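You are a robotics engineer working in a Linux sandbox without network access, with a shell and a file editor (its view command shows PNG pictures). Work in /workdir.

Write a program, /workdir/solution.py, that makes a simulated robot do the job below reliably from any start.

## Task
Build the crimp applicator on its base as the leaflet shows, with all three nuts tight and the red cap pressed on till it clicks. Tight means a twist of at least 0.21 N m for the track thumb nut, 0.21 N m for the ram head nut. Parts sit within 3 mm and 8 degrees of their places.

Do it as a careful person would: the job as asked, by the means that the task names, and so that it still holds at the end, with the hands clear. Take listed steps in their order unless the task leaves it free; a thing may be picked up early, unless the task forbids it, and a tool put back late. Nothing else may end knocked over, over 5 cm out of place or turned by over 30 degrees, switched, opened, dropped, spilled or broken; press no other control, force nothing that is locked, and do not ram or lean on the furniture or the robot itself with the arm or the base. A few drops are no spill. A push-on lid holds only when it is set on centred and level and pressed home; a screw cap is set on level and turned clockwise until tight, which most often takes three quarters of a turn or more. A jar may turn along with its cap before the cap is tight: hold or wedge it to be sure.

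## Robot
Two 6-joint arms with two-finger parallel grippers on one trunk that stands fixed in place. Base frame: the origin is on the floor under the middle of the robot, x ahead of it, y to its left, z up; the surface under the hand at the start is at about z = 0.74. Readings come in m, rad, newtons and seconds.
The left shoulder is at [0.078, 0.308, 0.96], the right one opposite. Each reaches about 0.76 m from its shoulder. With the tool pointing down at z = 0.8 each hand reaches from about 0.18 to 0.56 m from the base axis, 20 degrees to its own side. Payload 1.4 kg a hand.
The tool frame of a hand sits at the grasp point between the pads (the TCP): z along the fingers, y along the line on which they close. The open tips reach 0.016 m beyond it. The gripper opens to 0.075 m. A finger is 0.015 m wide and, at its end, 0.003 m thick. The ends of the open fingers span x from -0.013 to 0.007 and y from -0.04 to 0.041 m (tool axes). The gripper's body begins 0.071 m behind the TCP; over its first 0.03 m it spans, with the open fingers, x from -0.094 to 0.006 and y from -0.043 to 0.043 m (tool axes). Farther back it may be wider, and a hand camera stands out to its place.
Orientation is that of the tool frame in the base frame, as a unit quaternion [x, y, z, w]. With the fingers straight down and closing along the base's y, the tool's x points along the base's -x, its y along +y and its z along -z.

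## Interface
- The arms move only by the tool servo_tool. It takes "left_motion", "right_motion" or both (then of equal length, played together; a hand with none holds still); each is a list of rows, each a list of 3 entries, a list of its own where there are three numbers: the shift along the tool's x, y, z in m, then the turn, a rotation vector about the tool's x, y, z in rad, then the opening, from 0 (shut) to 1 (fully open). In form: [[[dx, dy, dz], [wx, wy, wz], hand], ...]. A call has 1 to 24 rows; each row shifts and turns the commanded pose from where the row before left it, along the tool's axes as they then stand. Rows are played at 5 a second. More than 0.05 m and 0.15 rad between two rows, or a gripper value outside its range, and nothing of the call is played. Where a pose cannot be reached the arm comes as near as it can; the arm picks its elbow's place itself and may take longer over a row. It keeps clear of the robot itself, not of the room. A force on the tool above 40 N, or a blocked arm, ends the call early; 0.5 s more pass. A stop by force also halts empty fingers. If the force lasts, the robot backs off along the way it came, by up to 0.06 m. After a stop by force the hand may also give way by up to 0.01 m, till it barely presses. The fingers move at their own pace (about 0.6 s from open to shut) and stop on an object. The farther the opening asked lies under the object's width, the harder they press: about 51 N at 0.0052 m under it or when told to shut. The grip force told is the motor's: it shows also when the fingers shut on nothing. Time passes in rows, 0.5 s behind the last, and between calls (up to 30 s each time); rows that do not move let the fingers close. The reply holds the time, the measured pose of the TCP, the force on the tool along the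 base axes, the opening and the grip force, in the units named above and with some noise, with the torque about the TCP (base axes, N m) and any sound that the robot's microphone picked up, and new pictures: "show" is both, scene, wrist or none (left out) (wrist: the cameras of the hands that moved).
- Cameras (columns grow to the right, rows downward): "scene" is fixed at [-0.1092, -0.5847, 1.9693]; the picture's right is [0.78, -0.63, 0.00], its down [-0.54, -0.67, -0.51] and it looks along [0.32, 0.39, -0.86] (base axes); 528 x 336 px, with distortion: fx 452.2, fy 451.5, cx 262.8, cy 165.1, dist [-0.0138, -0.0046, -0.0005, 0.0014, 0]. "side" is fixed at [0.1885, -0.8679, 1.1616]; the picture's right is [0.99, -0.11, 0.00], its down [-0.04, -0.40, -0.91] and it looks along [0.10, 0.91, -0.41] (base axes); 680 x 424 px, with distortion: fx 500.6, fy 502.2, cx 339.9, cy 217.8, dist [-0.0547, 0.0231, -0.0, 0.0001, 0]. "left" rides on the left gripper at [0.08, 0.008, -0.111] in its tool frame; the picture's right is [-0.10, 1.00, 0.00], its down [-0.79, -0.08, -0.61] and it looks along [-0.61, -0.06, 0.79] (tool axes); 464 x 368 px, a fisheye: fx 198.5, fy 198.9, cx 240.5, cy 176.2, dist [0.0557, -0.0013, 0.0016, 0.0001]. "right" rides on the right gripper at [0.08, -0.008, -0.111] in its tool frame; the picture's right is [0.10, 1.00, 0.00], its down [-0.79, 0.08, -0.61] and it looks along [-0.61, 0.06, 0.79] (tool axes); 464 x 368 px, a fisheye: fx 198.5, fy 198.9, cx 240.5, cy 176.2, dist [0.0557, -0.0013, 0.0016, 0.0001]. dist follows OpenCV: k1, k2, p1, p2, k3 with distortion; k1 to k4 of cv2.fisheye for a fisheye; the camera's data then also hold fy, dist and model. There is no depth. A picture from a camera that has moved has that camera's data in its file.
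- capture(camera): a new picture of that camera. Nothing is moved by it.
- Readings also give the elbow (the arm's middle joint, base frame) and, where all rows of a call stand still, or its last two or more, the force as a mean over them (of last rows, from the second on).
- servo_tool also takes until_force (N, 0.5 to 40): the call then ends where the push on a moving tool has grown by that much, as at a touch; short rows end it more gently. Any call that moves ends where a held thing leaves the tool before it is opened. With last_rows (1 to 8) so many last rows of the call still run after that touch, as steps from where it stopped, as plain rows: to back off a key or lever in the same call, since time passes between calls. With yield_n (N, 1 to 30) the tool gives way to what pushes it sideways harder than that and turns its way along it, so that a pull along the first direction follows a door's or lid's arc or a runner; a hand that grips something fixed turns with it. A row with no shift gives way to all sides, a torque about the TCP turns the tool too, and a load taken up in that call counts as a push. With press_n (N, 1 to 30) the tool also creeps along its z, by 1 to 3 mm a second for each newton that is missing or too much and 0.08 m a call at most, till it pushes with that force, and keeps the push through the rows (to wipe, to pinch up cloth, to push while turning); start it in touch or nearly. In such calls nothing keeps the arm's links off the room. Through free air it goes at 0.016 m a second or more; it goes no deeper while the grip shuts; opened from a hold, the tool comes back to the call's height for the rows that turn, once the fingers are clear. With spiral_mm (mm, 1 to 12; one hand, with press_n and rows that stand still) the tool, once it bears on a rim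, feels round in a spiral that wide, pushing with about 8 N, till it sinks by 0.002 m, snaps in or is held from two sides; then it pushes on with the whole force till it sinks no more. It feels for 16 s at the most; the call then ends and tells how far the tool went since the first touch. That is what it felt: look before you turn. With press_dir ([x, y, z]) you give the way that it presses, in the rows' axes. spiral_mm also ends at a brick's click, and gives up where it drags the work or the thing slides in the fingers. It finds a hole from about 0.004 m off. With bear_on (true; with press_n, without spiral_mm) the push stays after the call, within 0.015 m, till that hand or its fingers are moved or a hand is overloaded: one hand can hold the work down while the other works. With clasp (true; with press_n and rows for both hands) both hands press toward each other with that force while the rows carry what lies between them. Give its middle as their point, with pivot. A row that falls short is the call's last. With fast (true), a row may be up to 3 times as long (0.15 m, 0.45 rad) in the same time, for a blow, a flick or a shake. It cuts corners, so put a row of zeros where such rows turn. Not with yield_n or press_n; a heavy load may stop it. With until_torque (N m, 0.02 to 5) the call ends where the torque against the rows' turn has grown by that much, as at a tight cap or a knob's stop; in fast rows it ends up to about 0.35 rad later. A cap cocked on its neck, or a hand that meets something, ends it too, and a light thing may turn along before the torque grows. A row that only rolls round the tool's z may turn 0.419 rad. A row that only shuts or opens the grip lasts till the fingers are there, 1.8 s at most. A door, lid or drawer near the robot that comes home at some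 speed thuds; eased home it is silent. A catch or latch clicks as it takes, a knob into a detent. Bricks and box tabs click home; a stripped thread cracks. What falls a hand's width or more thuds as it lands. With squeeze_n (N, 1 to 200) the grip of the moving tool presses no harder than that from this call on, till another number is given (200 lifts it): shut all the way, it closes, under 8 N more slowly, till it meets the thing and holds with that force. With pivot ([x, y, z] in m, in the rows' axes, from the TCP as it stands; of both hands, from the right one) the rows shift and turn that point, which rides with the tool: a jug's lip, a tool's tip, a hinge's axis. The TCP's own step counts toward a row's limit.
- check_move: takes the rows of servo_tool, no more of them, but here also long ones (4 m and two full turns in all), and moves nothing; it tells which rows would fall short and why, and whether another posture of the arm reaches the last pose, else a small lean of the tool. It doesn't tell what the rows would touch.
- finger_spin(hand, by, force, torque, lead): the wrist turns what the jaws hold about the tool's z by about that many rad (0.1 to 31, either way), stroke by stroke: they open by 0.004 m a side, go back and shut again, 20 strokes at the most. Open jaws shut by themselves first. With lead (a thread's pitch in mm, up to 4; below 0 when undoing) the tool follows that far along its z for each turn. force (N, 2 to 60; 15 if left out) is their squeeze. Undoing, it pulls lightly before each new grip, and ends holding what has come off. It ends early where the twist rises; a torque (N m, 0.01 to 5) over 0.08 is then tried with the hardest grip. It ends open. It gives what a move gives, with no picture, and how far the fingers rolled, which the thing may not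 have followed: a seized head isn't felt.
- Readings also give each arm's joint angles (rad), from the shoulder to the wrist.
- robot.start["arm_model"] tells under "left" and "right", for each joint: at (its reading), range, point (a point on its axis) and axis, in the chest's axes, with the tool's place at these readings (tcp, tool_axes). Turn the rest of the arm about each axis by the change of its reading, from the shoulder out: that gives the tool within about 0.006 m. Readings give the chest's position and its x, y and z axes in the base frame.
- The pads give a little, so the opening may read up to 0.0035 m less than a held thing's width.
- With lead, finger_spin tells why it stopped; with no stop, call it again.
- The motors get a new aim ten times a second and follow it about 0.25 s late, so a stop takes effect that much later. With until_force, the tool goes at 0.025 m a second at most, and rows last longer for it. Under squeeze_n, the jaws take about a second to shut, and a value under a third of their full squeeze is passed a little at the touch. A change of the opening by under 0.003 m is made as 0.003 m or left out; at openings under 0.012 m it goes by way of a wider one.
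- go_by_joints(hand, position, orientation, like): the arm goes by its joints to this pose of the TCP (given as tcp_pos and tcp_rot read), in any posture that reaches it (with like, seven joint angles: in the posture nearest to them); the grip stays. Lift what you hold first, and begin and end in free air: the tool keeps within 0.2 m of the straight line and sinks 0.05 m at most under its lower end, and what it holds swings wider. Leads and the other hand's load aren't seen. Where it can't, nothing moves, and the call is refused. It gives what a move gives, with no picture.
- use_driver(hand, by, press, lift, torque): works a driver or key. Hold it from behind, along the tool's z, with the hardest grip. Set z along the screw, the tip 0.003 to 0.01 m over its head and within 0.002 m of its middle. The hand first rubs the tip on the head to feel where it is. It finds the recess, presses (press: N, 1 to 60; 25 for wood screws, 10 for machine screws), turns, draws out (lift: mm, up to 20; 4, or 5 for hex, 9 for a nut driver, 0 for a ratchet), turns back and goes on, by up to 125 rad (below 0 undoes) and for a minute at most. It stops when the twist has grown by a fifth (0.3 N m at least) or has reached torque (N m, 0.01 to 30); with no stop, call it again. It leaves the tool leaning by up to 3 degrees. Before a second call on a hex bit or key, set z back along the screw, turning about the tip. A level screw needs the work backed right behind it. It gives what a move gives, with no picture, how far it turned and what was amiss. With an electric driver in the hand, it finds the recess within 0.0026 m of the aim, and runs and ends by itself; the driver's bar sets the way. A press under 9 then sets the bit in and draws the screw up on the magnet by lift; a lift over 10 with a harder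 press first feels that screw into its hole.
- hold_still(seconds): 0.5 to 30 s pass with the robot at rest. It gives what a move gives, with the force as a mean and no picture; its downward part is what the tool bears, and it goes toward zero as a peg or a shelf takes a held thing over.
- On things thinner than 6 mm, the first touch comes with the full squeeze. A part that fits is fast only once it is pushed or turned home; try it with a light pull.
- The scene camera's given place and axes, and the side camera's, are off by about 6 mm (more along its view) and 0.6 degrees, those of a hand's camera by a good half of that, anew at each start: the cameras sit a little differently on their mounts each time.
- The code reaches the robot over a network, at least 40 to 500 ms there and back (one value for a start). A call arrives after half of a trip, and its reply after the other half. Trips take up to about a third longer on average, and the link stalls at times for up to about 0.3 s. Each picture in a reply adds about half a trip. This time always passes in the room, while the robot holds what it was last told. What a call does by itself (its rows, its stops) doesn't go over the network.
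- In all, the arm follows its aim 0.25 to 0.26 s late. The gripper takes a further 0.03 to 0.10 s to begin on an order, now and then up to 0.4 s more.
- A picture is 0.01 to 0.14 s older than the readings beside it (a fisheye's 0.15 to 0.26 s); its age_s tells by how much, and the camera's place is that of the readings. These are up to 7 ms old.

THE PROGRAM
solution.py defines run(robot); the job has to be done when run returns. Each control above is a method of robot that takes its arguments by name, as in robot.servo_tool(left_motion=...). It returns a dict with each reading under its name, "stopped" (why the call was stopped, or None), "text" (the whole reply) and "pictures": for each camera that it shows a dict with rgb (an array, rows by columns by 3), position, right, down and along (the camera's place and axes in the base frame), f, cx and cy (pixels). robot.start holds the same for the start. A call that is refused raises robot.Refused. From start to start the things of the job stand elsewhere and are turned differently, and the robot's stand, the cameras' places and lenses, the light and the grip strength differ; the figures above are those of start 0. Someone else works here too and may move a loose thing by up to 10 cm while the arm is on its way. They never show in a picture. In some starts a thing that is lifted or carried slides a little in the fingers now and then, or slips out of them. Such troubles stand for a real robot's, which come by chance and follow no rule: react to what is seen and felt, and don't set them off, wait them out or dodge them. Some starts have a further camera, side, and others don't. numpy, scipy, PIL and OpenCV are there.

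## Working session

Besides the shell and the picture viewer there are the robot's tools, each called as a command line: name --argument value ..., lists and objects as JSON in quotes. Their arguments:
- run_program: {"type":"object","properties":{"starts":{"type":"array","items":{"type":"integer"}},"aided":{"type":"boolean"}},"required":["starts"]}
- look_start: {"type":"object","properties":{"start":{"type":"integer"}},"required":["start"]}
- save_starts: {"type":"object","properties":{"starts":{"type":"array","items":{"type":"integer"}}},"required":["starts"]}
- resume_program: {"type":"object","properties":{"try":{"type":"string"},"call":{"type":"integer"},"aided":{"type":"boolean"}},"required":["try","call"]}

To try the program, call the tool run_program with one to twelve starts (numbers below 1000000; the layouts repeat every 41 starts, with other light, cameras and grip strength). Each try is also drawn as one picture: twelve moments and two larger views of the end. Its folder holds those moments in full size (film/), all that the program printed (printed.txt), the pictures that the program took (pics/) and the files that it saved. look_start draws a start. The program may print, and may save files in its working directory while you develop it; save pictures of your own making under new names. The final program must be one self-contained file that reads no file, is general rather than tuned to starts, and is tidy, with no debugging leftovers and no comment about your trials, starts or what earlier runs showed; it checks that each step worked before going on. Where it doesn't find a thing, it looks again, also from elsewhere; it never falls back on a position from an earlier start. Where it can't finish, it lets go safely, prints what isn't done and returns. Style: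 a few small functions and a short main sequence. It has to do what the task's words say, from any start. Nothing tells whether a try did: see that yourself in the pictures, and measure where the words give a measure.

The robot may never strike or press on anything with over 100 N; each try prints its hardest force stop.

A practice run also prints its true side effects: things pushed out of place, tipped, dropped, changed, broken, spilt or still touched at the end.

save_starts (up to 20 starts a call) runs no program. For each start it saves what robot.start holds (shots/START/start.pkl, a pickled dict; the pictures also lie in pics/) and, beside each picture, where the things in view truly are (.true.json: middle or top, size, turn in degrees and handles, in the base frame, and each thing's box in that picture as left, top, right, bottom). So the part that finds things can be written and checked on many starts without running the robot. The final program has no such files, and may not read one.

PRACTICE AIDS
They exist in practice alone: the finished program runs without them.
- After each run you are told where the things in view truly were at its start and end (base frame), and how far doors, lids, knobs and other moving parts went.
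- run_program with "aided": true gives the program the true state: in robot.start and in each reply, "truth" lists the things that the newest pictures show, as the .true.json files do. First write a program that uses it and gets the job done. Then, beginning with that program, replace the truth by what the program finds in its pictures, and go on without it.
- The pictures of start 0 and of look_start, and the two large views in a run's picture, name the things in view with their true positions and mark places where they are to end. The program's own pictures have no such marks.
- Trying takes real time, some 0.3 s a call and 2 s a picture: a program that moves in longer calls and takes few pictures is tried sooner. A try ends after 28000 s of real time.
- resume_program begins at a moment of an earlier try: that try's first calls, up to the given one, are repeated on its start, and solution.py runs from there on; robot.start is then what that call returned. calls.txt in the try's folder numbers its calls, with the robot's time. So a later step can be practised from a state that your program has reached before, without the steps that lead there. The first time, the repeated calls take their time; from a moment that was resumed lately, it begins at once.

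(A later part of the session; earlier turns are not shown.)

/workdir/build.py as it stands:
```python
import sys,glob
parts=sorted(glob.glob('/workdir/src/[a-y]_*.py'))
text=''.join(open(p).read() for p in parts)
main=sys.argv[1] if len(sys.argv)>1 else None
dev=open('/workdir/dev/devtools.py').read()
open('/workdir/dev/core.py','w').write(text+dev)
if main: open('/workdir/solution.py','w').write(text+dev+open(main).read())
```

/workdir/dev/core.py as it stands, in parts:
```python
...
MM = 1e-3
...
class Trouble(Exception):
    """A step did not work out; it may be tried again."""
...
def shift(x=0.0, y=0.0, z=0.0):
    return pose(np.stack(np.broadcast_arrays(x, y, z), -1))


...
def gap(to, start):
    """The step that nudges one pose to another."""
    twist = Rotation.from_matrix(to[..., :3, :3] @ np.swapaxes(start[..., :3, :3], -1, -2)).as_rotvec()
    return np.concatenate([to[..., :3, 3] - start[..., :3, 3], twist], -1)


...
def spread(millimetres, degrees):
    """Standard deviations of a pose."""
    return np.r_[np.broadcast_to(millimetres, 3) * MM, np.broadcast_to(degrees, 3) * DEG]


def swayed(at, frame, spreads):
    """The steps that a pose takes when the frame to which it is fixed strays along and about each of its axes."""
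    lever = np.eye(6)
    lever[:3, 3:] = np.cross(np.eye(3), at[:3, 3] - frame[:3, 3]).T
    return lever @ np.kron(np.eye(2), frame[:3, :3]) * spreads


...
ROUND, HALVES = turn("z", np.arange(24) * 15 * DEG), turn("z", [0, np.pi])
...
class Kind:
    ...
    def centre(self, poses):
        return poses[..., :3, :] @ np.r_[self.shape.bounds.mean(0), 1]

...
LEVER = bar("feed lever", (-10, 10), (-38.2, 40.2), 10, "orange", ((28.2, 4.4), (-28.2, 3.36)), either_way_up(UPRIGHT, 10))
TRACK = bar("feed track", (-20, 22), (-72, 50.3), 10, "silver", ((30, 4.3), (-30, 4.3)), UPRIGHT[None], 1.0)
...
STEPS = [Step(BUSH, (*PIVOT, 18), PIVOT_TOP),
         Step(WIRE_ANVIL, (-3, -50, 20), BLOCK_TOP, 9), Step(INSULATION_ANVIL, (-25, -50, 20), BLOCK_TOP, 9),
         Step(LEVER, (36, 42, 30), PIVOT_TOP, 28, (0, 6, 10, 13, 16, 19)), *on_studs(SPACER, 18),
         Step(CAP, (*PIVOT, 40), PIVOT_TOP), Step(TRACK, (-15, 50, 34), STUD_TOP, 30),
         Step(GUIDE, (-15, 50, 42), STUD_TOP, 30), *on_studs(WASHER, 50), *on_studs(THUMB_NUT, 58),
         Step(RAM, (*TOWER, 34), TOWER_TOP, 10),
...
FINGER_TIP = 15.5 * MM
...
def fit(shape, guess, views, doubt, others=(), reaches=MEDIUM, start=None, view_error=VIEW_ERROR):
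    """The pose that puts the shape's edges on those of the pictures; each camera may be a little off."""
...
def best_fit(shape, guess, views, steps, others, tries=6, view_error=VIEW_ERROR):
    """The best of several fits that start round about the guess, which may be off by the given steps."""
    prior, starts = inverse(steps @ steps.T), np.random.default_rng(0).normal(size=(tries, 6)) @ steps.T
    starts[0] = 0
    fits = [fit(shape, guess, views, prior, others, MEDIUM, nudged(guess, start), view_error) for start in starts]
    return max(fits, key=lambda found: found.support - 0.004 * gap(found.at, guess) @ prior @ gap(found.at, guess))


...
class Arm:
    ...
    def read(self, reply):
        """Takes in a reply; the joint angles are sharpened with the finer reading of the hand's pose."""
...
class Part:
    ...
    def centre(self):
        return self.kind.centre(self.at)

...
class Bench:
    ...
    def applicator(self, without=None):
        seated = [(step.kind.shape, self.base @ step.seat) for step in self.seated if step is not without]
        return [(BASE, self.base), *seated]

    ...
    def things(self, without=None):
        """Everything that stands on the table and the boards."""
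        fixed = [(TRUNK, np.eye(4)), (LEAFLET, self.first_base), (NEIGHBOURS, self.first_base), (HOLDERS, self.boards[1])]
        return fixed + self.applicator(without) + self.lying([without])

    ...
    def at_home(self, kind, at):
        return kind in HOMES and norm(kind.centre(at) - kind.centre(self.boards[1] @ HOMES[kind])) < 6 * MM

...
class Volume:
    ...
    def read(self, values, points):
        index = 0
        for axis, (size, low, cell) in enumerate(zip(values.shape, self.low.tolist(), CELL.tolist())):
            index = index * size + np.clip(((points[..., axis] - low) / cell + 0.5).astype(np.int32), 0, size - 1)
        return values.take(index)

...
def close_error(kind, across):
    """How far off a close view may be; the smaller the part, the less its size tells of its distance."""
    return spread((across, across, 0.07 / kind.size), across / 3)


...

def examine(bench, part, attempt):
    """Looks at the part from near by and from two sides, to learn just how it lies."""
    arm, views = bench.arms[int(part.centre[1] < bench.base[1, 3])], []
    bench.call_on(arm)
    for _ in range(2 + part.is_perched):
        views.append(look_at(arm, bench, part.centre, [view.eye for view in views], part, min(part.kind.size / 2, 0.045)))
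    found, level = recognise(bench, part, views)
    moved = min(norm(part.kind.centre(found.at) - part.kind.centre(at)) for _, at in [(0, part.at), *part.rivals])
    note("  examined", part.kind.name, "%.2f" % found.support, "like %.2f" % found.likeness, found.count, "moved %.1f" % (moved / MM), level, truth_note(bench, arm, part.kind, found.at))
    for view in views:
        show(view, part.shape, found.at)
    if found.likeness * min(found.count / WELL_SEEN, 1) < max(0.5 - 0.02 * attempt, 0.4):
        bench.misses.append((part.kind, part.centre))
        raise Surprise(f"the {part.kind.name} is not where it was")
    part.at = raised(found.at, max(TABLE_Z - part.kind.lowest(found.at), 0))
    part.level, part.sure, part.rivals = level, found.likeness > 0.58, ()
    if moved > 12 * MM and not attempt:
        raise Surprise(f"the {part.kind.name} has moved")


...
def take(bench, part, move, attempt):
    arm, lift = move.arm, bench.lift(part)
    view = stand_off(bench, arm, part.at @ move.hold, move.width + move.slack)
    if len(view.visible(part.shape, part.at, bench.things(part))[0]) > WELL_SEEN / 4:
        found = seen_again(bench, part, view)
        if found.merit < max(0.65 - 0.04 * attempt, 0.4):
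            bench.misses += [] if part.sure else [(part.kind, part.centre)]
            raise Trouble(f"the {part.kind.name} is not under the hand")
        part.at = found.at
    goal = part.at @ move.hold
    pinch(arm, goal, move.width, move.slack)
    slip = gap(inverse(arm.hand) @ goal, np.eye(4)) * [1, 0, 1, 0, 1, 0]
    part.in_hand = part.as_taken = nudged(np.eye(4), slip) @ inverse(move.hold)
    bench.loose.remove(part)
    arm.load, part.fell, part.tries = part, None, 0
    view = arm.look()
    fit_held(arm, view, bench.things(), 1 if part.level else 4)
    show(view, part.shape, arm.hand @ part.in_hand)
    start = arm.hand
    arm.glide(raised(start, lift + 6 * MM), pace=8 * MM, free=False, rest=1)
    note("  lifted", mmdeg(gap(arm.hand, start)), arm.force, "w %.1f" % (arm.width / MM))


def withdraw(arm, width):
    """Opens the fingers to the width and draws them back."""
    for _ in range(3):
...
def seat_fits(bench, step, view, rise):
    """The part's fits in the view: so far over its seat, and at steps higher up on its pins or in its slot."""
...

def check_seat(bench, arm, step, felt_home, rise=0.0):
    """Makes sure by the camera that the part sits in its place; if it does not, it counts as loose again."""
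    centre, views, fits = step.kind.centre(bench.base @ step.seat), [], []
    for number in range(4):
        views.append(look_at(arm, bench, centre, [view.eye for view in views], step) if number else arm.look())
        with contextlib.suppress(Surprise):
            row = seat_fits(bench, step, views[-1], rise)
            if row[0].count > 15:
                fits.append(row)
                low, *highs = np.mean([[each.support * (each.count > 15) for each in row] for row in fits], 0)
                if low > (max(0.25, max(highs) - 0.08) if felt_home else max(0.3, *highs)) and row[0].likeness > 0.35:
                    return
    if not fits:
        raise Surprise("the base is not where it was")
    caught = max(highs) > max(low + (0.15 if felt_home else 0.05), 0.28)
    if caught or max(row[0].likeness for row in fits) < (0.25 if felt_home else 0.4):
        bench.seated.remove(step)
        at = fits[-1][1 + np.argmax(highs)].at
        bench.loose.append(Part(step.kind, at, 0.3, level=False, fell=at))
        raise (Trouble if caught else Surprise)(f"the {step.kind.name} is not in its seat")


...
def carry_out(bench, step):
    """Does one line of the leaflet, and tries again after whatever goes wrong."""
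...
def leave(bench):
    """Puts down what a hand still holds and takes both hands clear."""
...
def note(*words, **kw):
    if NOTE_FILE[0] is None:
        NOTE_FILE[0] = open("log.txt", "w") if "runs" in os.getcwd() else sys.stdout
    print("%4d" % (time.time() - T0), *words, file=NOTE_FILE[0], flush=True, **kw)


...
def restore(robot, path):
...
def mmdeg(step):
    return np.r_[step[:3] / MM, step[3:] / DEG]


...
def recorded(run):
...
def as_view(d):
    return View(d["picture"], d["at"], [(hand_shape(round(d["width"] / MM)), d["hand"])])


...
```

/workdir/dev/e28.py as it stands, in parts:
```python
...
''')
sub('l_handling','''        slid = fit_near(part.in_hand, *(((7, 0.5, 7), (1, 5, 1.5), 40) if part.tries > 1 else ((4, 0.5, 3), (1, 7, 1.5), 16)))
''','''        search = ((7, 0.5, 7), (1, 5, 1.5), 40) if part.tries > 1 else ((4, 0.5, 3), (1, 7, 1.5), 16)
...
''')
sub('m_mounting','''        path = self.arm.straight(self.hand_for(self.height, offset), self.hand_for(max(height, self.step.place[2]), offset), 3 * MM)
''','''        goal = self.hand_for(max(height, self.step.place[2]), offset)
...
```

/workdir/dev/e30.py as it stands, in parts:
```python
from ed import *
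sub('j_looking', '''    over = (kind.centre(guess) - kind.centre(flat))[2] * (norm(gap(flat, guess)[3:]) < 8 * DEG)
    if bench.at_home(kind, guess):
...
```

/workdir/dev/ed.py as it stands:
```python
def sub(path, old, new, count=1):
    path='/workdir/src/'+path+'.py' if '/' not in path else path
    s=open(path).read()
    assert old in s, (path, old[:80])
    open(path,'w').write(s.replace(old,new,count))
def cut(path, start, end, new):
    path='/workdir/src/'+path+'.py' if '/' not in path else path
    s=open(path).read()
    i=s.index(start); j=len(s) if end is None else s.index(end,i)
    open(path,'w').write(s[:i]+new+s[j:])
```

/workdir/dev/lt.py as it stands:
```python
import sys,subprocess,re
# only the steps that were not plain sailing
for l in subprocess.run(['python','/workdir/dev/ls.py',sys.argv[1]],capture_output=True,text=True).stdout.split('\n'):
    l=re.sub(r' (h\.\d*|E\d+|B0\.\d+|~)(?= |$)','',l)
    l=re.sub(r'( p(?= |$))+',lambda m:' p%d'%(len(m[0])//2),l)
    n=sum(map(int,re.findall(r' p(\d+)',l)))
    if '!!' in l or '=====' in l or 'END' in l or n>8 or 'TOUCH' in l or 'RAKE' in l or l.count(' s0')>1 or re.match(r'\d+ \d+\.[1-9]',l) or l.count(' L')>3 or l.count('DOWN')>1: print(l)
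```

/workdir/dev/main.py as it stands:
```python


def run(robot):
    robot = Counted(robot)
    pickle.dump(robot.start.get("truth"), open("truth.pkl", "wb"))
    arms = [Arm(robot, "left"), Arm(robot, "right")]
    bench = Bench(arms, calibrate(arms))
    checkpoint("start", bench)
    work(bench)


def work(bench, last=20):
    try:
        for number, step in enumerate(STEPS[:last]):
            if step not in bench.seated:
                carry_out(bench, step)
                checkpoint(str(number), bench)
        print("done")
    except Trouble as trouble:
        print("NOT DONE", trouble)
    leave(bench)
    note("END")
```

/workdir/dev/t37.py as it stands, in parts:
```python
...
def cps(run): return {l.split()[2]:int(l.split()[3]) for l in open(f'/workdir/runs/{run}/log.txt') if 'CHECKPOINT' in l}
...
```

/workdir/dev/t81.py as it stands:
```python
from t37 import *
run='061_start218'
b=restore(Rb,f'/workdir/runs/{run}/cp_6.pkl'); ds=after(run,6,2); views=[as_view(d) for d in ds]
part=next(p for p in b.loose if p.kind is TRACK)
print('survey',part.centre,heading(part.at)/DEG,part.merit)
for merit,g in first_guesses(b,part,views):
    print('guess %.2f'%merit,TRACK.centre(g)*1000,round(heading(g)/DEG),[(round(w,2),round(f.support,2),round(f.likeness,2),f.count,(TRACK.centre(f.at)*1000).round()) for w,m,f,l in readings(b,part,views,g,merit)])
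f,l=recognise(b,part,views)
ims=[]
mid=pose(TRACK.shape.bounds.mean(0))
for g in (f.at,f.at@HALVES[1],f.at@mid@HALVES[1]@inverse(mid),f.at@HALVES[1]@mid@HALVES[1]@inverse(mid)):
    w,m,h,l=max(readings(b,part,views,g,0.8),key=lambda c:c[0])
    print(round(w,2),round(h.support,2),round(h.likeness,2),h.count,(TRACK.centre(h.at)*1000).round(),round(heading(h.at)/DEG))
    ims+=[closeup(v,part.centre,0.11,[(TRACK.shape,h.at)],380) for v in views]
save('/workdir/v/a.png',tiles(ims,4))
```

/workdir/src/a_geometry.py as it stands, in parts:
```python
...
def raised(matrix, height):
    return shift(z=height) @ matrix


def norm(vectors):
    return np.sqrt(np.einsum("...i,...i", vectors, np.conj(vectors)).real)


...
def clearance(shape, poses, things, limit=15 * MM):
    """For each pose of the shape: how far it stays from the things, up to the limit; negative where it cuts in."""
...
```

```bash
cd /workdir/dev && cat > e31.py <<'EOF'
from ed import *
sub('j_looking', '''def examine(bench, part, attempt):''', '''def is_end_for_end(kind, at, view, others):
    """Whether a bar with unlike ends, whose holes are as in this pose, shows the other way round."""
    if kind not in (LEVER, TRACK):
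        return False
    as_thought, turned = (fit(kind.shape, at @ half, [view], spread(1, 1.5), others, view_error=close_error(kind, 0.15))
                          for half in HALVES)
    note("  ends %.2f %.2f" % (as_thought.merit, turned.merit), turned.count)
    return turned.count > 30 and turned.merit > max(as_thought.merit + 0.08, 0.9)


def examine(bench, part, attempt):''')
sub('l_handling', '''    note("  lifted", mmdeg(gap(arm.hand, start)), arm.force, "w %.1f" % (arm.width / MM))
''', '''    note("  lifted", mmdeg(gap(arm.hand, start)), arm.force, "w %.1f" % (arm.width / MM))
    if is_end_for_end(part.kind, start @ part.in_hand, view, bench.things()):
        part.at, part.in_hand, part.as_taken = (at @ HALVES[1] for at in (part.at, part.in_hand, part.as_taken))
        raise Trouble(f"the {part.kind.name} is held end for end")
''')
sub('m_mounting', '''def check_seat(bench, arm, step, felt_home, rise=0.0):''', '''def unseat(bench, step, at):
    bench.seated.remove(step)
    bench.loose.append(Part(step.kind, at, 0.3, level=False, fell=at))


def check_seat(bench, arm, step, felt_home, rise=0.0):''')
sub('m_mounting', '''            if row[0].count > 15:
''', '''            if is_end_for_end(step.kind, row[0].at, views[-1], bench.applicator(step)):
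                unseat(bench, step, row[0].at @ HALVES[1])
                raise Trouble(f"the {step.kind.name} is on end for end")
            if row[0].count > 15:
''')
sub('m_mounting', '''        bench.seated.remove(step)
        at = fits[-1][1 + np.argmax(highs)].at
        bench.loose.append(Part(step.kind, at, 0.3, level=False, fell=at))
''', '''        unseat(bench, step, fits[-1][1 + np.argmax(highs)].at)
''')
EOF
python e31.py && cd .. && python build.py dev/main.py && cd dev && cat > t84.py <<'EOF'
"""False alarms and catches of is_end_for_end."""
from t37 import *
import glob
last=[]
core.note=lambda *a,**k:last.append(a) if 'ends' in str(a[0]) else None
core.show=lambda *a,**k:None
k=int(sys.argv[1]); step=STEPS[k]; kind=step.kind; R=[]
def both(at,v,others,wrong):
    a=is_end_for_end(kind,at,v,others); x=[float(s) for s in last[-1][0].split()[1:]]
    b=is_end_for_end(kind,wrong,v,others); y=[float(s) for s in last[-1][0].split()[1:]]
    return a,b,x[0]-x[1],y[1]-y[0]
for path in sorted(glob.glob('/workdir/runs/0[456]*_start*/cp_%d.pkl'%k)):
    run=path.split('/')[3]
    try: c=cps(run); ds=[d for d in recorded(run) if c[str(k-1)]<d['call']<=c[str(k)]]; b=restore(Rb,path)
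    except Exception as e: continue
    v=as_view(ds[-1])
    try: row=seat_fits(b,step,v,0)
    except Surprise: continue
    o=b.applicator(step); wrong=fit(kind.shape,row[0].at@HALVES[1],[v],spread((0.4,0.4,0.8),1.5),o,(3,2,2,1.5,1.5)).at
    s=both(row[0].at,v,o,wrong)
    held=[d for d in ds if d['load'] and d['load'][0]==kind.name]
    if len(held)<2: continue
    d=held[0]; v=as_view(d); pads=d['hand']@shift(z=FINGER_TIP-4*MM)
    ats=[best_fit(kind.shape,at,[v],swayed(at,pads,spread((1.5,.4,.7),(.7,3,.7))),[],3,close_error(kind,0.15)).at for at in d['hand']@d['load'][1]@HALVES]
    h=both(ats[0],v,[],ats[1]); R.append(s+h)
    if s[0] or h[0] or min(s[2],h[2])<0.02: print(run,np.array(s+h))
R=np.array(R); print(kind.name,len(R),'alarms seat/held',R[:,0].sum(),R[:,4].sum(),'caught',R[:,1].sum(),R[:,5].sum(),'either',np.maximum(R[:,1],R[:,5]).sum())
EOF
(OMP_NUM_THREADS=1 python t84.py 7 > o7.txt 2>&1 & OMP_NUM_THREADS=1 python t84.py 3 > o3.txt 2>&1; wait); tail -12 o7.txt o3.txt 2>/dev/null || (cat o7.txt o3.txt | tail -30); OMP_NUM_THREADS=1 python t81.py | grep -v guess
```

```text
061_start218 [ 1.    0.   -0.42 -0.41  1.    0.   -0.42 -0.47]
feed track 78 alarms seat/held 1.0 1.0 caught 76.0 75.0 either 77.0
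052_start102 [ 0.    0.    0.07  0.07  1.    0.   -0.16 -0.17]
055_start102 [ 0.    1.    0.08  0.08  1.    0.   -0.16 -0.17]
058_start162 [ 0.    1.    0.1   0.09  1.    0.   -0.21 -0.2 ]
feed lever 82 alarms seat/held 0.0 3.0 caught 76.0 78.0 either 80.0
survey [0.3  0.45 0.75] -148.98934524228838 0.9870603
   2   choices 13 [(1.51, 0.42, 0.78, 'L', 0), (1.45, 0.38, 0.77, 'L', 0), (1.23, 0.32, 0.59, 'L', 0), (1.22, 0.3, 0.61, 'L', 0)]
1.52 0.42 0.78 228 [298. 450. 752.] -149
1.22 0.3 0.61 204 [310. 432. 753.] 31
1.23 0.32 0.59 228 [299. 450. 753.] 31
0.95 0.24 0.39 194 [311. 432. 752.] -149
```

```bash
cd /workdir && cat dev/m_exp.py; python dev/lt.py 061 | cut -c1-260
```

```text
def run(robot):
    bench = restore(robot, "/workdir/runs/058_start164/cp_18.pkl")
    arm = bench.arms[1]
    def probe(name):
        aim0 = backward(arm.sign, arm.aim)
        got = []
        for d in (1, -1):
            way = d * np.array([1.5, -2, -1.5, 1.5, 1.5, 1.5]) * DEG
            arm.send([aim0 + way, aim0 + way, aim0 + way / 2, aim0 + way / 4, aim0], rest=3)
            arm.read(arm.reply)
            got.append(arm.joints - aim0)
        mean = np.mean(got, 0)
        print(name, "at", aim0, "bias", mean / DEG, "mm", gap(forward(arm.sign, aim0 + mean), arm.aim)[:3] / MM, "friction", (got[0] - got[1]) / 2 / DEG)
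    far = arm.joints_for(raised(arm.hand, 0.05))
    arm.travel(far, bench.obstacles(arm))
    probe("far")
    park(arm, bench.obstacles(arm))
    probe("parked")
    arm.anchor(arm.aim)
    probe("parked, anchored")
    arm.travel(far, bench.obstacles(arm))
    probe("far again")
    arm.anchor(arm.aim)
    probe("far, anchored")
===== 061_start210
353 2.0 insulation anvil: ex.26/.41 !!the insulation anvil is not where it was
364 2.1 insulation anvil: ex.31/.37 !!the insulation anvil is not where it was
467 2.2 insulation anvil: ex.38/.53 pl1.8[R] hv.31/.50 p1 s0.36/0.34
661 5.0 track spacer: ex.53/.75 pl4.9[R] hv.19/.25 !!the track spacer is not under the hand
693 5.1 track spacer: ex.53/.80 pl5.3[R] hv.83/.96 p1 L-2.2 s0.70/0.60
857 9.0 drag washer: ex.13/.21 !!the drag washer is not where it was
866 9.1 drag washer: ex.72/.90 pl3.2[L] hv.72/.90 p1 L-1.0 s0.55/0.35
1328 15.0 insulation crimper: ex.48/.71 pl2.9[R] hv.43/.49 p1 L-0.2 s0.38/0.50 s0.39/0.27
1460 19.0 head nut: ex.31/.49 !!the head nut is not where it was
1469 19.1 head nut: ex.30/.54 pl1.9[R] hv.22/.56 p1 d5.3 screwr,90,t22 S6.07/3 s0.37/0.32
1739 END
===== 061_start211
613 9.0 drag washer: ex.04/.28 !!the drag washer is not where it was
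620 9.1 drag washer: ex.67/.88 pl3.2[L] hv.69/.91 p1 L-0.5 s0.54/0.32
1501 END
===== 061_start212
289 1.0 wire anvil: ex.52/.78 pl17.7[RRR] hv.5/.70 DOWN ex.64/.80 pl13.4[RR] hv.7/.79 DOWN ex.63/.81 pl5.7[R] hv.59/.76 p2 s0.38/0.26
1211 18.0 guard: ex.67/.84 pl5.5[R] hv.56/.86 p1 L0.6 s0.21/0.47 s0.62/0.34
1531 END
===== 061_start213
141 0.0 pivot bush: ex.59/.89 pl2.7[L] hv.61/.86 p1 d0.5 p1 d0.6 p1 d0.4 p1 d0.5 p1 d0.4 p1 d0.4 p1 d0.4 p1 d0.7 p1 L-1.8 s0.46/0.32
335 1.0 wire anvil: ex.47/.73 pl11.9[RR] hv.58/.79 DOWN ex.62/.80 pl5.6[R] hv.61/.69 p9 L-0.2 s0.33/0.28
566 7.0 feed track: ex.38/.74 pl2.5[L] hv.38/.75 p1 L18.1 L18.2 L17.3 d15.5 p2 L-1.9 s0.56/0.30
1212 19.0 head nut: ex.48/.67 pl1.4[R] hv.36/.68 p11 screwr,120,t22 S6.08/3 s0.54/0.20
1461 END
===== 061_start214
308 2.0 insulation anvil: ex.40/.61 pl5.0[R] hv.39/.64 !!the right arm can't go straight there
323 2.1 insulation anvil: p1 d5.0 L-5.8 s0.50/0.60 s0.46/0.20
343 3.0 feed lever: ex.67/.86 pl25.5[LR] pl16.4[LL] pl13.4[LL] hv.63/.87 DOWN ex.61/.87 pl24.0[LR] pl10.3[L] pl7.0[L] hv.63/.91 p1 L11.6 L11.5 d7.4 L10.6 L10.3 L8.8 d7.5 s0.48/0.39
513 7.0 feed track: ex.45/.78 pl12.7[LR] hv.36/.82 DOWN ex.41/.77 pl7.9[R] hv.24/.51 !!the right arm can't reach there
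552 7.1 feed track: DOWN ex.34/.68 pl7.9[R] hv.4/.65 !!the right arm can't reach there
579 7.2 feed track: DOWN ex.35/.76 pl8.5[R] hv.33/.56 p1 d0.4 p2 L-2.4 s0.30/0.21
622 8.0 strip guide: ex.67/.91 pl16.6[L] hv.63/.75 p3 L-0.7 s0.44/0.39 s0.41/0.23
1305 18.0 guard: ex.52/.81 pl5.9[R] hv.5/.83 p10 L0.6 s0.51/0.43
1632 END
===== 061_start215
445 5.0 track spacer: ex.31/.49 !!the track spacer is not where it was
451 5.1 track spacer: ex.34/.49 pl10.2[LL] hv.22/.60 DOWN ex.25/.48 pl5.9[L] hv.32/.57 p1 L0.3 s0.49/0.28
579 6.0 red cap: ex.61/.82 RAKE hv.73/.87 ex.74/.85 pl7.7[L] hv.62/.75 p1 P5 P8 snap'] P11 s0.31/0.34
1125 13.0 ram: ex.58/.74 pl4.4[R] hv.56/.66 p10 L-1.7 s0.55/0.31
1185 14.0 wire crimper: ex.65/.75 pl8.0[R] hv.65/.72 <stopped in row 7 (right hand): the held thing left > !!stopped in row 7 (right hand): the held thing left the tool; the commanded pose is now the measured one
1202 14.1 wire crimper: ex.65/.73 pl10.0[R] hv.7/.71 p1 L-2.2 s0.58/0.32
1356 18.0 guard: ex.47/.81 pl7.4[R] hv.46/.85 !!the right arm can't reach there
1371 18.1 guard: DOWN ex.51/.83 pl7.7[R] hv.67/.83 p1 L-0.7 s0.34/0.31
1707 END
===== 061_start216
800 12.0 thumb nut: ex.52/.80 pl0.5[L] hv.64/.86 p1 d5.7 screwl,195,t0 S6.05/3 s0.20/0.17 s0.35/0.22
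1167 19.0 head nut: ex.40/.62 pl1.1[R] hv.14/.47 !!the head nut is not under the hand
1182 19.1 head nut: ex.42/.66 pl1.0[R] hv.17/.49 p1 d0.8 p1 d0.8 p1 screwr,165,t15 S6.10/3 s0.64/0.23
1350 END
===== 061_start217
343 2.0 insulation anvil: ex.46/.64 pl1.7[R] hv.53/.66 p12 s0.45/0.32
427 4.0 track spacer: ex.51/.73 pl1.1[L] hv.39/.57 p2 L-1.0 s0.41/0.51 s0.49/0.29
1326 END
===== 061_start218
1290 END
===== 061_start219
315 2.0 insulation anvil: ex.33/.55 pl1.3[R] hv.46/.57 p1 d1.6 p1 d1.5 p1 d1.5 p1 d1.5 p1 d1.5 p1 d1.7 p1 d1.6 p1 d1.6 p1 d1.7 p1 d1.8 p1 L-2.7 s0.47/0.43
513 7.0 feed track: ex.40/.74 pl2.2[L] hv.37/.77 p1 d-0.4 p1 d-0.3 p1 d-0.1 p1 d-0.0 p1 d-0.1 p1 d-0.3 p1 d0.7 p2 d1.1 p1 d-1.0 p1 L17.1 L-2.4 s0.48/0.36
648 10.0 drag washer: ex.66/.87 pl3.2[L] hv.66/.89 !!the fingers missed their hold
674 10.1 drag washer: ex.04/.18 !!the drag washer is not where it was
683 10.2 drag washer: ex.62/.86 pl3.2[L] hv.65/.88 p1 L-1.7 s0.40/0.20
1053 14.0 wire crimper: ex.57/.75 pl3.3[R] hv.63/.71 p2 d0.4 p7 d0.3 p1 d0.3 p1 d0.3 p3 d0.2 p3 d0.1 p1 L-2.2 s0.46/0.54 s0.62/0.36
1156 15.0 insulation crimper: ex.52/.67 pl2.8[R] hv.44/.51 p2 L-1.4 s0.39/0.55 s0.36/0.27
1514 END
```

```bash
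cd /workdir && cat > dev/m_exp.py <<'EOF'


def run(robot):
    bench = restore(robot, "/workdir/runs/061_start218/cp_7.pkl")
    for arm in bench.arms:
        arm.read(robot.start)
    carry_out(bench, STEPS[7])
    leave(bench)
    note("END")
EOF
python build.py dev/m_exp.py; grep "CHECKPOINT [67] " runs/061_start218/log.txt
```

```text
 497 CHECKPOINT 6 283
 526 CHECKPOINT 7 307
```

resume_program --try "061_start218" --call 307

```text
start 218: the program crashed; ended at 1300 s after 286 calls; force stops 0; side effects: none; picture: runs/062_start218/film.png
truly, at the start (base frame, m): applicator base middle [0.485, 0.12, 0.778], turned -90.0 degrees; track spacer middle [0.358, 0.345, 0.756], turned -59.0 degrees; drag washer middle [0.409, 0.378, 0.752], turned 87.0 degrees; track spacer middle [0.416, 0.304, 0.756], turned -48.0 degrees; drag washer middle [0.375, 0.263, 0.749], turned -12.0 degrees; feed track middle [0.3, 0.451, 0.753], turned 121.0 degrees; strip guide middle [0.41, 0.455, 0.752], turned -90.0 degrees; pivot bush middle [0.527, 0.36, 0.754], turned -90.0 degrees; feed lever middle [0.492, 0.424, 0.753], turned -134.0 degrees; applicator ram middle [0.435, -0.067, 0.761], turned 174.0 degrees; wire anvil middle [0.448, -0.119, 0.761], turned 132.0 degrees; wire crimper middle [0.527, -0.165, 0.779], turned -90.0 degrees; insulation anvil middle [0.357, -0.285, 0.761], turned -18.0 degrees; insulation crimper middle [0.527, -0.235, 0.779], turned -90.0 degrees; wire dial middle [0.302, -0.047, 0.753], turned -21.0 degrees; insulation dial middle [0.367, -0.13, 0.753], turned -88.0 degrees
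truly, at the end (base frame, m): applicator base middle [0.443, 0.149, 0.778], turned 145.0 degrees; track spacer middle [0.517, 0.116, 0.766], turned -156.0 degrees; drag washer middle [0.409, 0.378, 0.752], turned 87.0 degrees; track spacer middle [0.467, 0.15, 0.766], turned -1.0 degrees; drag washer middle [0.375, 0.263, 0.749], turned -12.0 degrees; feed track middle [0.524, 0.192, 0.758], turned 84.0 degrees; strip guide middle [0.41, 0.455, 0.752], turned -90.0 degrees; pivot bush middle [0.48, 0.08, 0.764], turned 116.0 degrees; feed lever middle [0.458, 0.095, 0.775], turned 145.0 degrees; applicator ram middle [0.436, -0.065, 0.761], turned 175.0 degrees; wire anvil middle [0.403, 0.18, 0.773], turned -35.0 degrees; wire crimper middle [0.527, -0.165, 0.779], turned -90.0 degrees; insulation anvil middle [0.416, 0.199, 0.773], turned -35.0 degrees; insulation crimper middle [0.527, -0.235, 0.779], turned -90.0 degrees; wire dial middle [0.302, -0.047, 0.753], turned -21.0 degrees; insulation dial middle [0.367, -0.13, 0.753], turned -88.0 degrees
feed track: the feed track is on end for end
feed track: the base is not where it was
feed track: the base is not where it was
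feed track: the base is not to be seen
feed track: no grasp takes the feed track to its place
feed track: no grasp takes the feed track to its place
feed track: no grasp takes the feed track to its place
feed track: no grasp takes the feed track to its place
feed track: no grasp takes the feed track to its place
feed track: no grasp takes the feed track to its place
feed track: no grasp takes the feed track to its place
feed track: no grasp takes the feed track to its place
feed track: no grasp takes the feed track to its place
feed track: no grasp takes the feed track to its place
Traceback (most recent call last):
  File "solution.py", line 2951, in run
    carry_out(bench, STEPS[7])
    ~~~~~~~~~^^^^^^^^^^^^^^^^^
  File "solution.py", line 2788, in carry_out
    raise Trouble(f"gave up on the {step.kind.name}")
<run_path>.Trouble: gave up on the feed track
```

```bash
cd /workdir && head -32 runs/062_start218/log.txt | cut -c1-220; sed -n '/^class Bench/,$p' src/g_bench.py
```

```text
 227 STEP 7 feed track attempt 0
 231 search 0.41151759076664424 0.5268522424549122 577 [0.48 0.12 0.74]
 233   base 0.43 588 [-0.13 -0.19 -0.26 -0.07 -0.27  0.11]
 233   seat 121 [-0.17  0.03 -0.42 -0.75 -2.31 -1.23] like 0.60 [0.27 0.19 0.21 0.13 0.18 0.17 0.12 0.13 0.08 0.13 0.16 0.19 0.15 0.17 0.15]
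 233   ends 0.89 1.28 125
 233 TROUBLE the feed track is on end for end 
 233 STEP 7 feed track attempt 1
 259   choices 30 [(1.22, 0.41, 0.71, 'L', 0), (1.09, 0.36, 0.49, 'f', 3), (1.06, 0.34, 0.49, 'f', 1), (0.9, 0.28, 0.39, 'f', 0)]
 259   examined feed track 0.41 like 0.71 292 moved 14.8 True 
 263 plan feed track share 0.0 lean 0 4.3 [('left', 1, 0, 0.0, 0, [0.47, 0.17, 0.78], [0.0, 0.0, 1.0])]
 270   hover 0.4 like 0.73 76 [-5.75 -0.18  1.49 -0.03 -0.02 -0.26]
 271    reach [-0.18  0.82  0.01 -0.15 -0.1   0.24] [-0.2  0.4  0.8]
 272   shut [ 0.46 -1.32  0.28  0.37 -0.14  0.18] width 41.8 of 42.0
 274   slid? 0.31/0.53 0.43/0.74 [-1.94  0.63 -4.28  0.36 -4.75  0.59]
 274   held 0.43 like 0.74 74 [-1.94  0.63 -4.28  0.36 -4.75  0.59]
 276   lifted [-0.58 -0.18 29.47  0.08  0.52  0.05] [ 0.2 -0.3 -3.9] w 41.8
 276   ends 1.17 0.52 66
 290   not at rest [-0.31  0.03 -0.06  0.78  0.62  3.41]
 292   base first 0.06 0.08 0.07
 292   base 0.08 354 [-7.48  6.71 -2.19 -0.43 -0.89  0.06]
 294 TROUBLE the base is not where it was 
 294 STEP 7 feed track attempt 2
 298 search 0.18622638561680255 0.20171753347736515 219 [0.48 0.11 0.73]
 302 search 0.13130094425864125 0.1297817870274486 447 [0.42 0.08 0.74]
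 305 search 0.14316988527162453 0.06481158133408695 457 [0.49 0.13 0.73]
 309 search 0.3335177646795223 0.29782757759094236 160 [0.48 0.14 0.75]
 309 base moved [-6.75 18.39  0.    0.    0.   11.91]
 311   slid? 0.16/0.18 0.33/0.47 [-10.93   0.02  -1.98   0.1   -7.7   -0.06]
 311   held 0.16 like 0.18 96 [ 1.75 -0.57  3.77 -0.32  6.71 -0.76]
 314   base first 0.04 0.06 0.05
 314   base 0.06 182 [ 8.7  -4.09  3.06 -0.12  0.14 -0.07]
 315 TROUBLE the base is not where it was 
class Bench:
    def __init__(self, arms, base):
        self.arms, self.base, self.first_base = arms, base, base
        self.boards = [base @ LEFT_PLACE, base @ RIGHT_PLACE]
        self.loose = [Part(step.kind, self.boards[step.kind not in LEFT_KINDS]) for step in STEPS]
        self.seated, self.misses, self.dice = [], [], np.random.default_rng(0)
        self.stale = True  # whether things have to be looked for afresh
        self.turns = 0.0   # how far the nut that was set on last has been turned

    def floor(self):
        return [(TABLE, shift(z=TABLE_Z)), (LEFT_BOARD, self.boards[0]), (RIGHT_BOARD, self.boards[1])]

    def applicator(self, without=None):
        seated = [(step.kind.shape, self.base @ step.seat) for step in self.seated if step is not without]
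        return [(BASE, self.base), *seated]

    def lying(self, without=()):
        """The loose parts whose places are known."""
        return [(part.shape, part.at) for part in self.loose if part.merit and part not in without]

    def things(self, without=None):
        """Everything that stands on the table and the boards."""
        fixed = [(TRUNK, np.eye(4)), (LEAFLET, self.first_base), (NEIGHBOURS, self.first_base), (HOLDERS, self.boards[1])]
        return fixed + self.applicator(without) + self.lying([without])

    def other(self, arm):
        return self.arms[arm is self.arms[0]]

    def obstacles(self, arm):
        return self.floor() + self.things() + self.other(arm).zones()

    def at_home(self, kind, at):
        return kind in HOMES and norm(kind.centre(at) - kind.centre(self.boards[1] @ HOMES[kind])) < 6 * MM

    def steps_under(self, kind, at, radius=12 * MM):
        """The steps still to do whose pins or slot a part of their kind is on or over in this pose."""
        to_do = [step for step in STEPS if step.kind is kind and step not in self.seated]
        ways = {step: kind.centre(at) - kind.centre(self.base @ step.seat) for step in to_do}
        return [step for step, way in ways.items() if norm(way[:2]) < radius and way[2] > -2.5 * MM]

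    def lift(self, part):
        """How far the part has to be raised to be clear of what it lies in or on."""
        pins = [(step.entry + 4) * MM + TABLE_Z - part.kind.lowest(part.at) for step in self.steps_under(part.kind, part.at)]
        return max([part.kind.lift * MM if self.at_home(part.kind, part.at) else 30 * MM] + pins)

    def times_missed(self, kind, at):
        """How often a close look has not borne out a part of this kind there."""
        return sum(other is kind and norm(centre - kind.centre(at)) < 12 * MM for other, centre in self.misses)

    def call_on(self, arm):
        """Gets the other arm out of this one's way."""
        park(self.other(arm), self.obstacles(self.other(arm)))

    def see_base(self, view):
        """The base's pose as this view has it."""
        others, error = self.applicator()[1:], spread(0.02, 0.01)
        found = fit(BASE, self.base, [view], spread(2, 0.5), others, view_error=error)
        if found.support < 0.35:
            start = view.slid(BASE, self.base, 11, others, (0,))
            slid = fit(BASE, self.base, [view], spread(3, 0.5), others, MEDIUM, start, error)
            again = best_fit(BASE, self.base, [view], np.diag(spread(3, 0.5)), others, 8, error)
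            note("  base first", round(found.support, 2), round(slid.support, 2), round(again.support, 2))
            found = max(found, slid, again, key=lambda found: found.support)
        note("  base", round(found.support, 2), found.count, mmdeg(gap(found.at, self.base)))
        if found.support < 0.24:
            show(view, BASE, found.at)
            raise Surprise("the base is not where it was")
        return found.at

    def find_base(self, arm):
        self.call_on(arm)
        found = on_table(search_base(arm, self.obstacles(arm), self.seated, [self.base])[1].at)
        if np.abs(gap(found, self.base) / spread(3, 1)).max() > 1:
            note("base moved", mmdeg(gap(found, self.base)))
            self.base = found
```

View /workdir/runs/062_start218/sheet0.png

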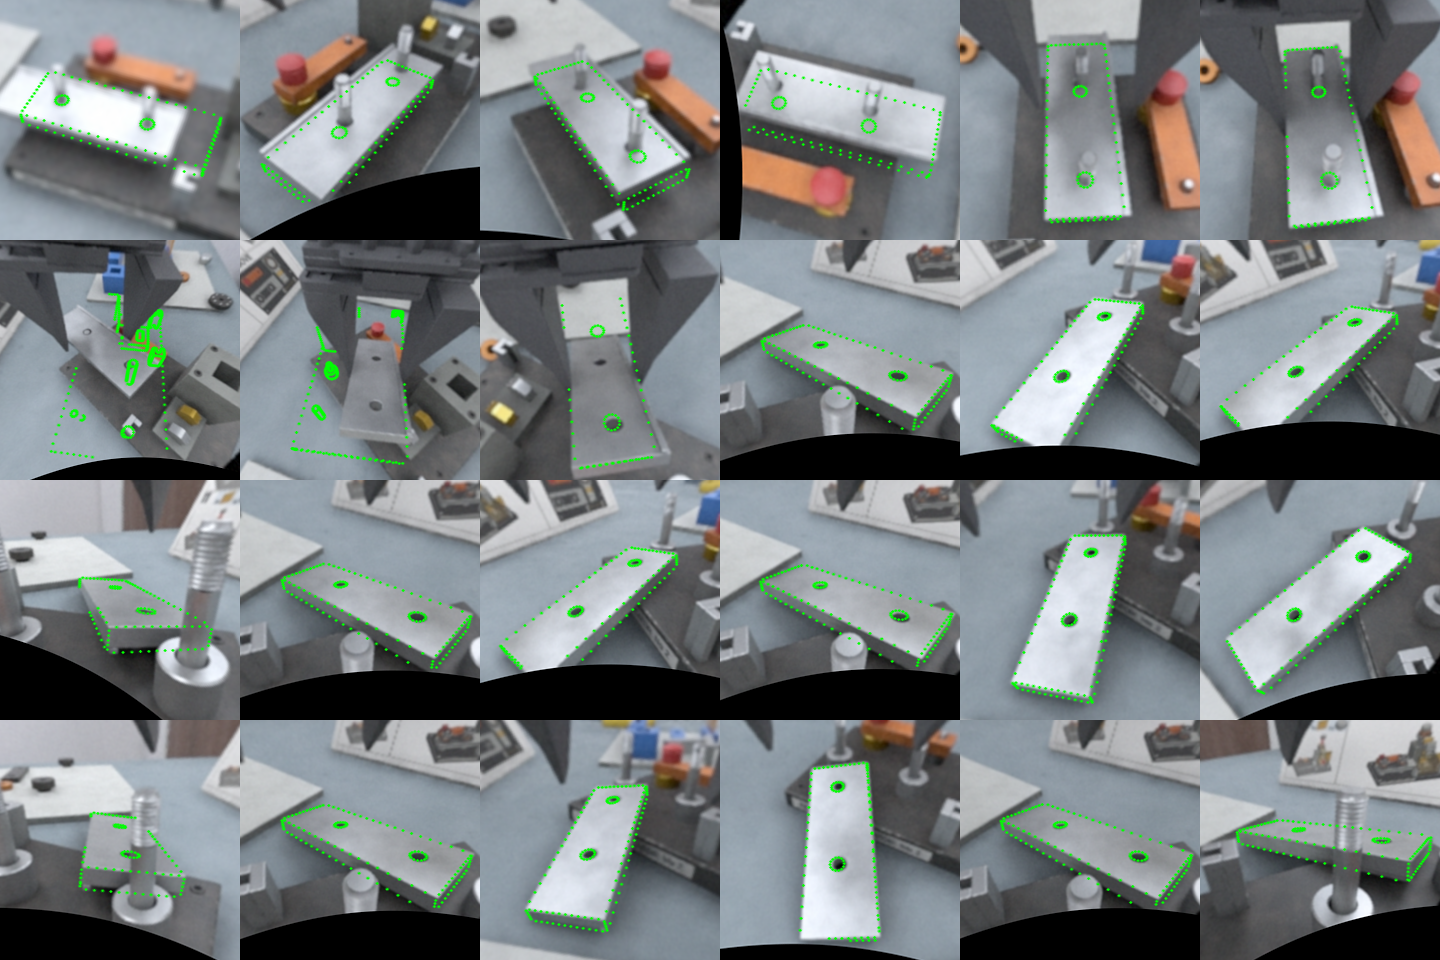

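```bash
cd /workdir && grep -n "\.lift(\|steps_under" src/*.py | cut -c1-170 && cd dev && cat > e32.py <<'EOF'
from ed import *
sub('g_bench', '''        to_do = [step for step in STEPS if step.kind is kind and step not in self.seated]
        ways = {step: kind.centre(at) - kind.centre(self.base @ step.seat) for step in to_do}
        return [step for step, way in ways.items() if norm(way[:2]) < radius and way[2] > -2.5 * MM]
''', '''        to_do = [step for step in STEPS if step.kind is kind and step not in self.seated]
        seats = HALVES if kind is TRACK else HALVES[:1]
        ways = {step: kind.centre(at) - kind.centre(self.base @ step.seat @ seats) for step in to_do}
        return [step for step, way in ways.items() if norm(way[:, :2]).min() < radius and way[0, 2] > -2.5 * MM]
''')
sub('g_bench', '''        return max([part.kind.lift * MM if self.at_home(part.kind, part.at) else 30 * MM] + pins)
''', '''        heights = np.arange(24, 70, 2) * MM
        caught = heights[clearance(part.shape, raised(part.at, heights), self.applicator()) < -1.5 * MM] + 7 * MM
        return max([part.kind.lift * MM if self.at_home(part.kind, part.at) else 30 * MM, *(pins or caught)])
''')
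EOF
python e32.py && cd .. && python build.py dev/m_exp.py && sed -n '/^def clearance/,/^def /p' src/a_geometry.py
```

```text
src/g_bench.py:69:    def steps_under(self, kind, at, radius=12 * MM):
src/g_bench.py:77:        pins = [(step.entry + 4) * MM + TABLE_Z - part.kind.lowest(part.at) for step in self.steps_under(part.kind, part.at)]
src/i_planning.py:185:        station = Station(bench, part.kind, at, things, slack, bench.lift(part))
src/j_looking.py:126:    return (cuts or clearance(part.shape, at[None], things)[0] < -3.5 * MM) and not bench.steps_under(part.kind, at)
src/j_looking.py:161:    for step in bench.steps_under(kind, part.at, 0.025):
src/k_dragging.py:67:    if cost < AWKWARD or bench.at_home(part.kind, part.at) or bench.steps_under(part.kind, part.at):
src/l_handling.py:68:    arm, lift = move.arm, bench.lift(part)
src/l_handling.py:117:    arm.travel(arm.joints_for(raised(at, bench.lift(part)) @ inverse(part.in_hand)), bench.obstacles(arm))
def clearance(shape, poses, things, limit=15 * MM):
    """For each pose of the shape: how far it stays from the things, up to the limit; negative where it cuts in."""
    result = np.full(len(poses), limit)
    for other, at in things:
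        relative = inverse(at) @ poses
        corners = carry(relative, shape.vertices)
        near = ((corners.max(1) > other.bounds[0] - limit) & (corners.min(1) < other.bounds[1] + limit)).all(-1)
        near &= result > -3 * MM
        if near.any():
            distance = nearest_solid(other, relative[near], shape.probes, limit)
            if len(other.probes) < 3000:
                distance = np.minimum(distance, nearest_solid(shape, inverse(relative[near]), other.probes, limit))
            result[near] = np.minimum(result[near], distance)
    return result
```

resume_program --try "061_start218" --call 307

```text
start 218: the program ran to its end; ended at 725 s after 33 calls; force stops 0; side effects: none; picture: runs/063_start218/film.png
truly, at the start (base frame, m): applicator base middle [0.485, 0.12, 0.778], turned -90.0 degrees; track spacer middle [0.358, 0.345, 0.756], turned -59.0 degrees; drag washer middle [0.409, 0.378, 0.752], turned 87.0 degrees; track spacer middle [0.416, 0.304, 0.756], turned -48.0 degrees; drag washer middle [0.375, 0.263, 0.749], turned -12.0 degrees; feed track middle [0.3, 0.451, 0.753], turned 121.0 degrees; strip guide middle [0.41, 0.455, 0.752], turned -90.0 degrees; pivot bush middle [0.527, 0.36, 0.754], turned -90.0 degrees; feed lever middle [0.492, 0.424, 0.753], turned -134.0 degrees; applicator ram middle [0.435, -0.067, 0.761], turned 174.0 degrees; wire anvil middle [0.448, -0.119, 0.761], turned 132.0 degrees; wire crimper middle [0.527, -0.165, 0.779], turned -90.0 degrees; insulation anvil middle [0.357, -0.285, 0.761], turned -18.0 degrees; insulation crimper middle [0.527, -0.235, 0.779], turned -90.0 degrees; wire dial middle [0.302, -0.047, 0.753], turned -21.0 degrees; insulation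 dial middle [0.367, -0.13, 0.753], turned -88.0 degrees
truly, at the end (base frame, m): applicator base middle [0.485, 0.12, 0.778], turned -90.0 degrees; drag washer middle [0.409, 0.378, 0.752], turned 87.0 degrees; track spacer middle [0.469, 0.14, 0.766], turned 122.0 degrees; drag washer middle [0.375, 0.263, 0.749], turned -12.0 degrees; feed track middle [0.47, 0.159, 0.779], turned -90.0 degrees; strip guide middle [0.41, 0.455, 0.752], turned -90.0 degrees; pivot bush middle [0.52, 0.191, 0.764], turned -119.0 degrees; feed lever middle [0.521, 0.163, 0.775], turned -90.0 degrees; applicator ram middle [0.436, -0.065, 0.761], turned 175.0 degrees; wire anvil middle [0.482, 0.071, 0.773], turned 90.0 degrees; wire crimper middle [0.527, -0.165, 0.779], turned -90.0 degrees; insulation anvil middle [0.46, 0.07, 0.773], turned 90.0 degrees; insulation crimper middle [0.527, -0.235, 0.779], turned -90.0 degrees; wire dial middle [0.302, -0.047, 0.753], turned -21.0 degrees; insulation dial middle [0.367, -0.13, 0.753], turned -88.0 degrees; finger guard middle [0.397, -0.225, 0.785], turned -90.0 degrees
feed track: the feed track is on end for end
```

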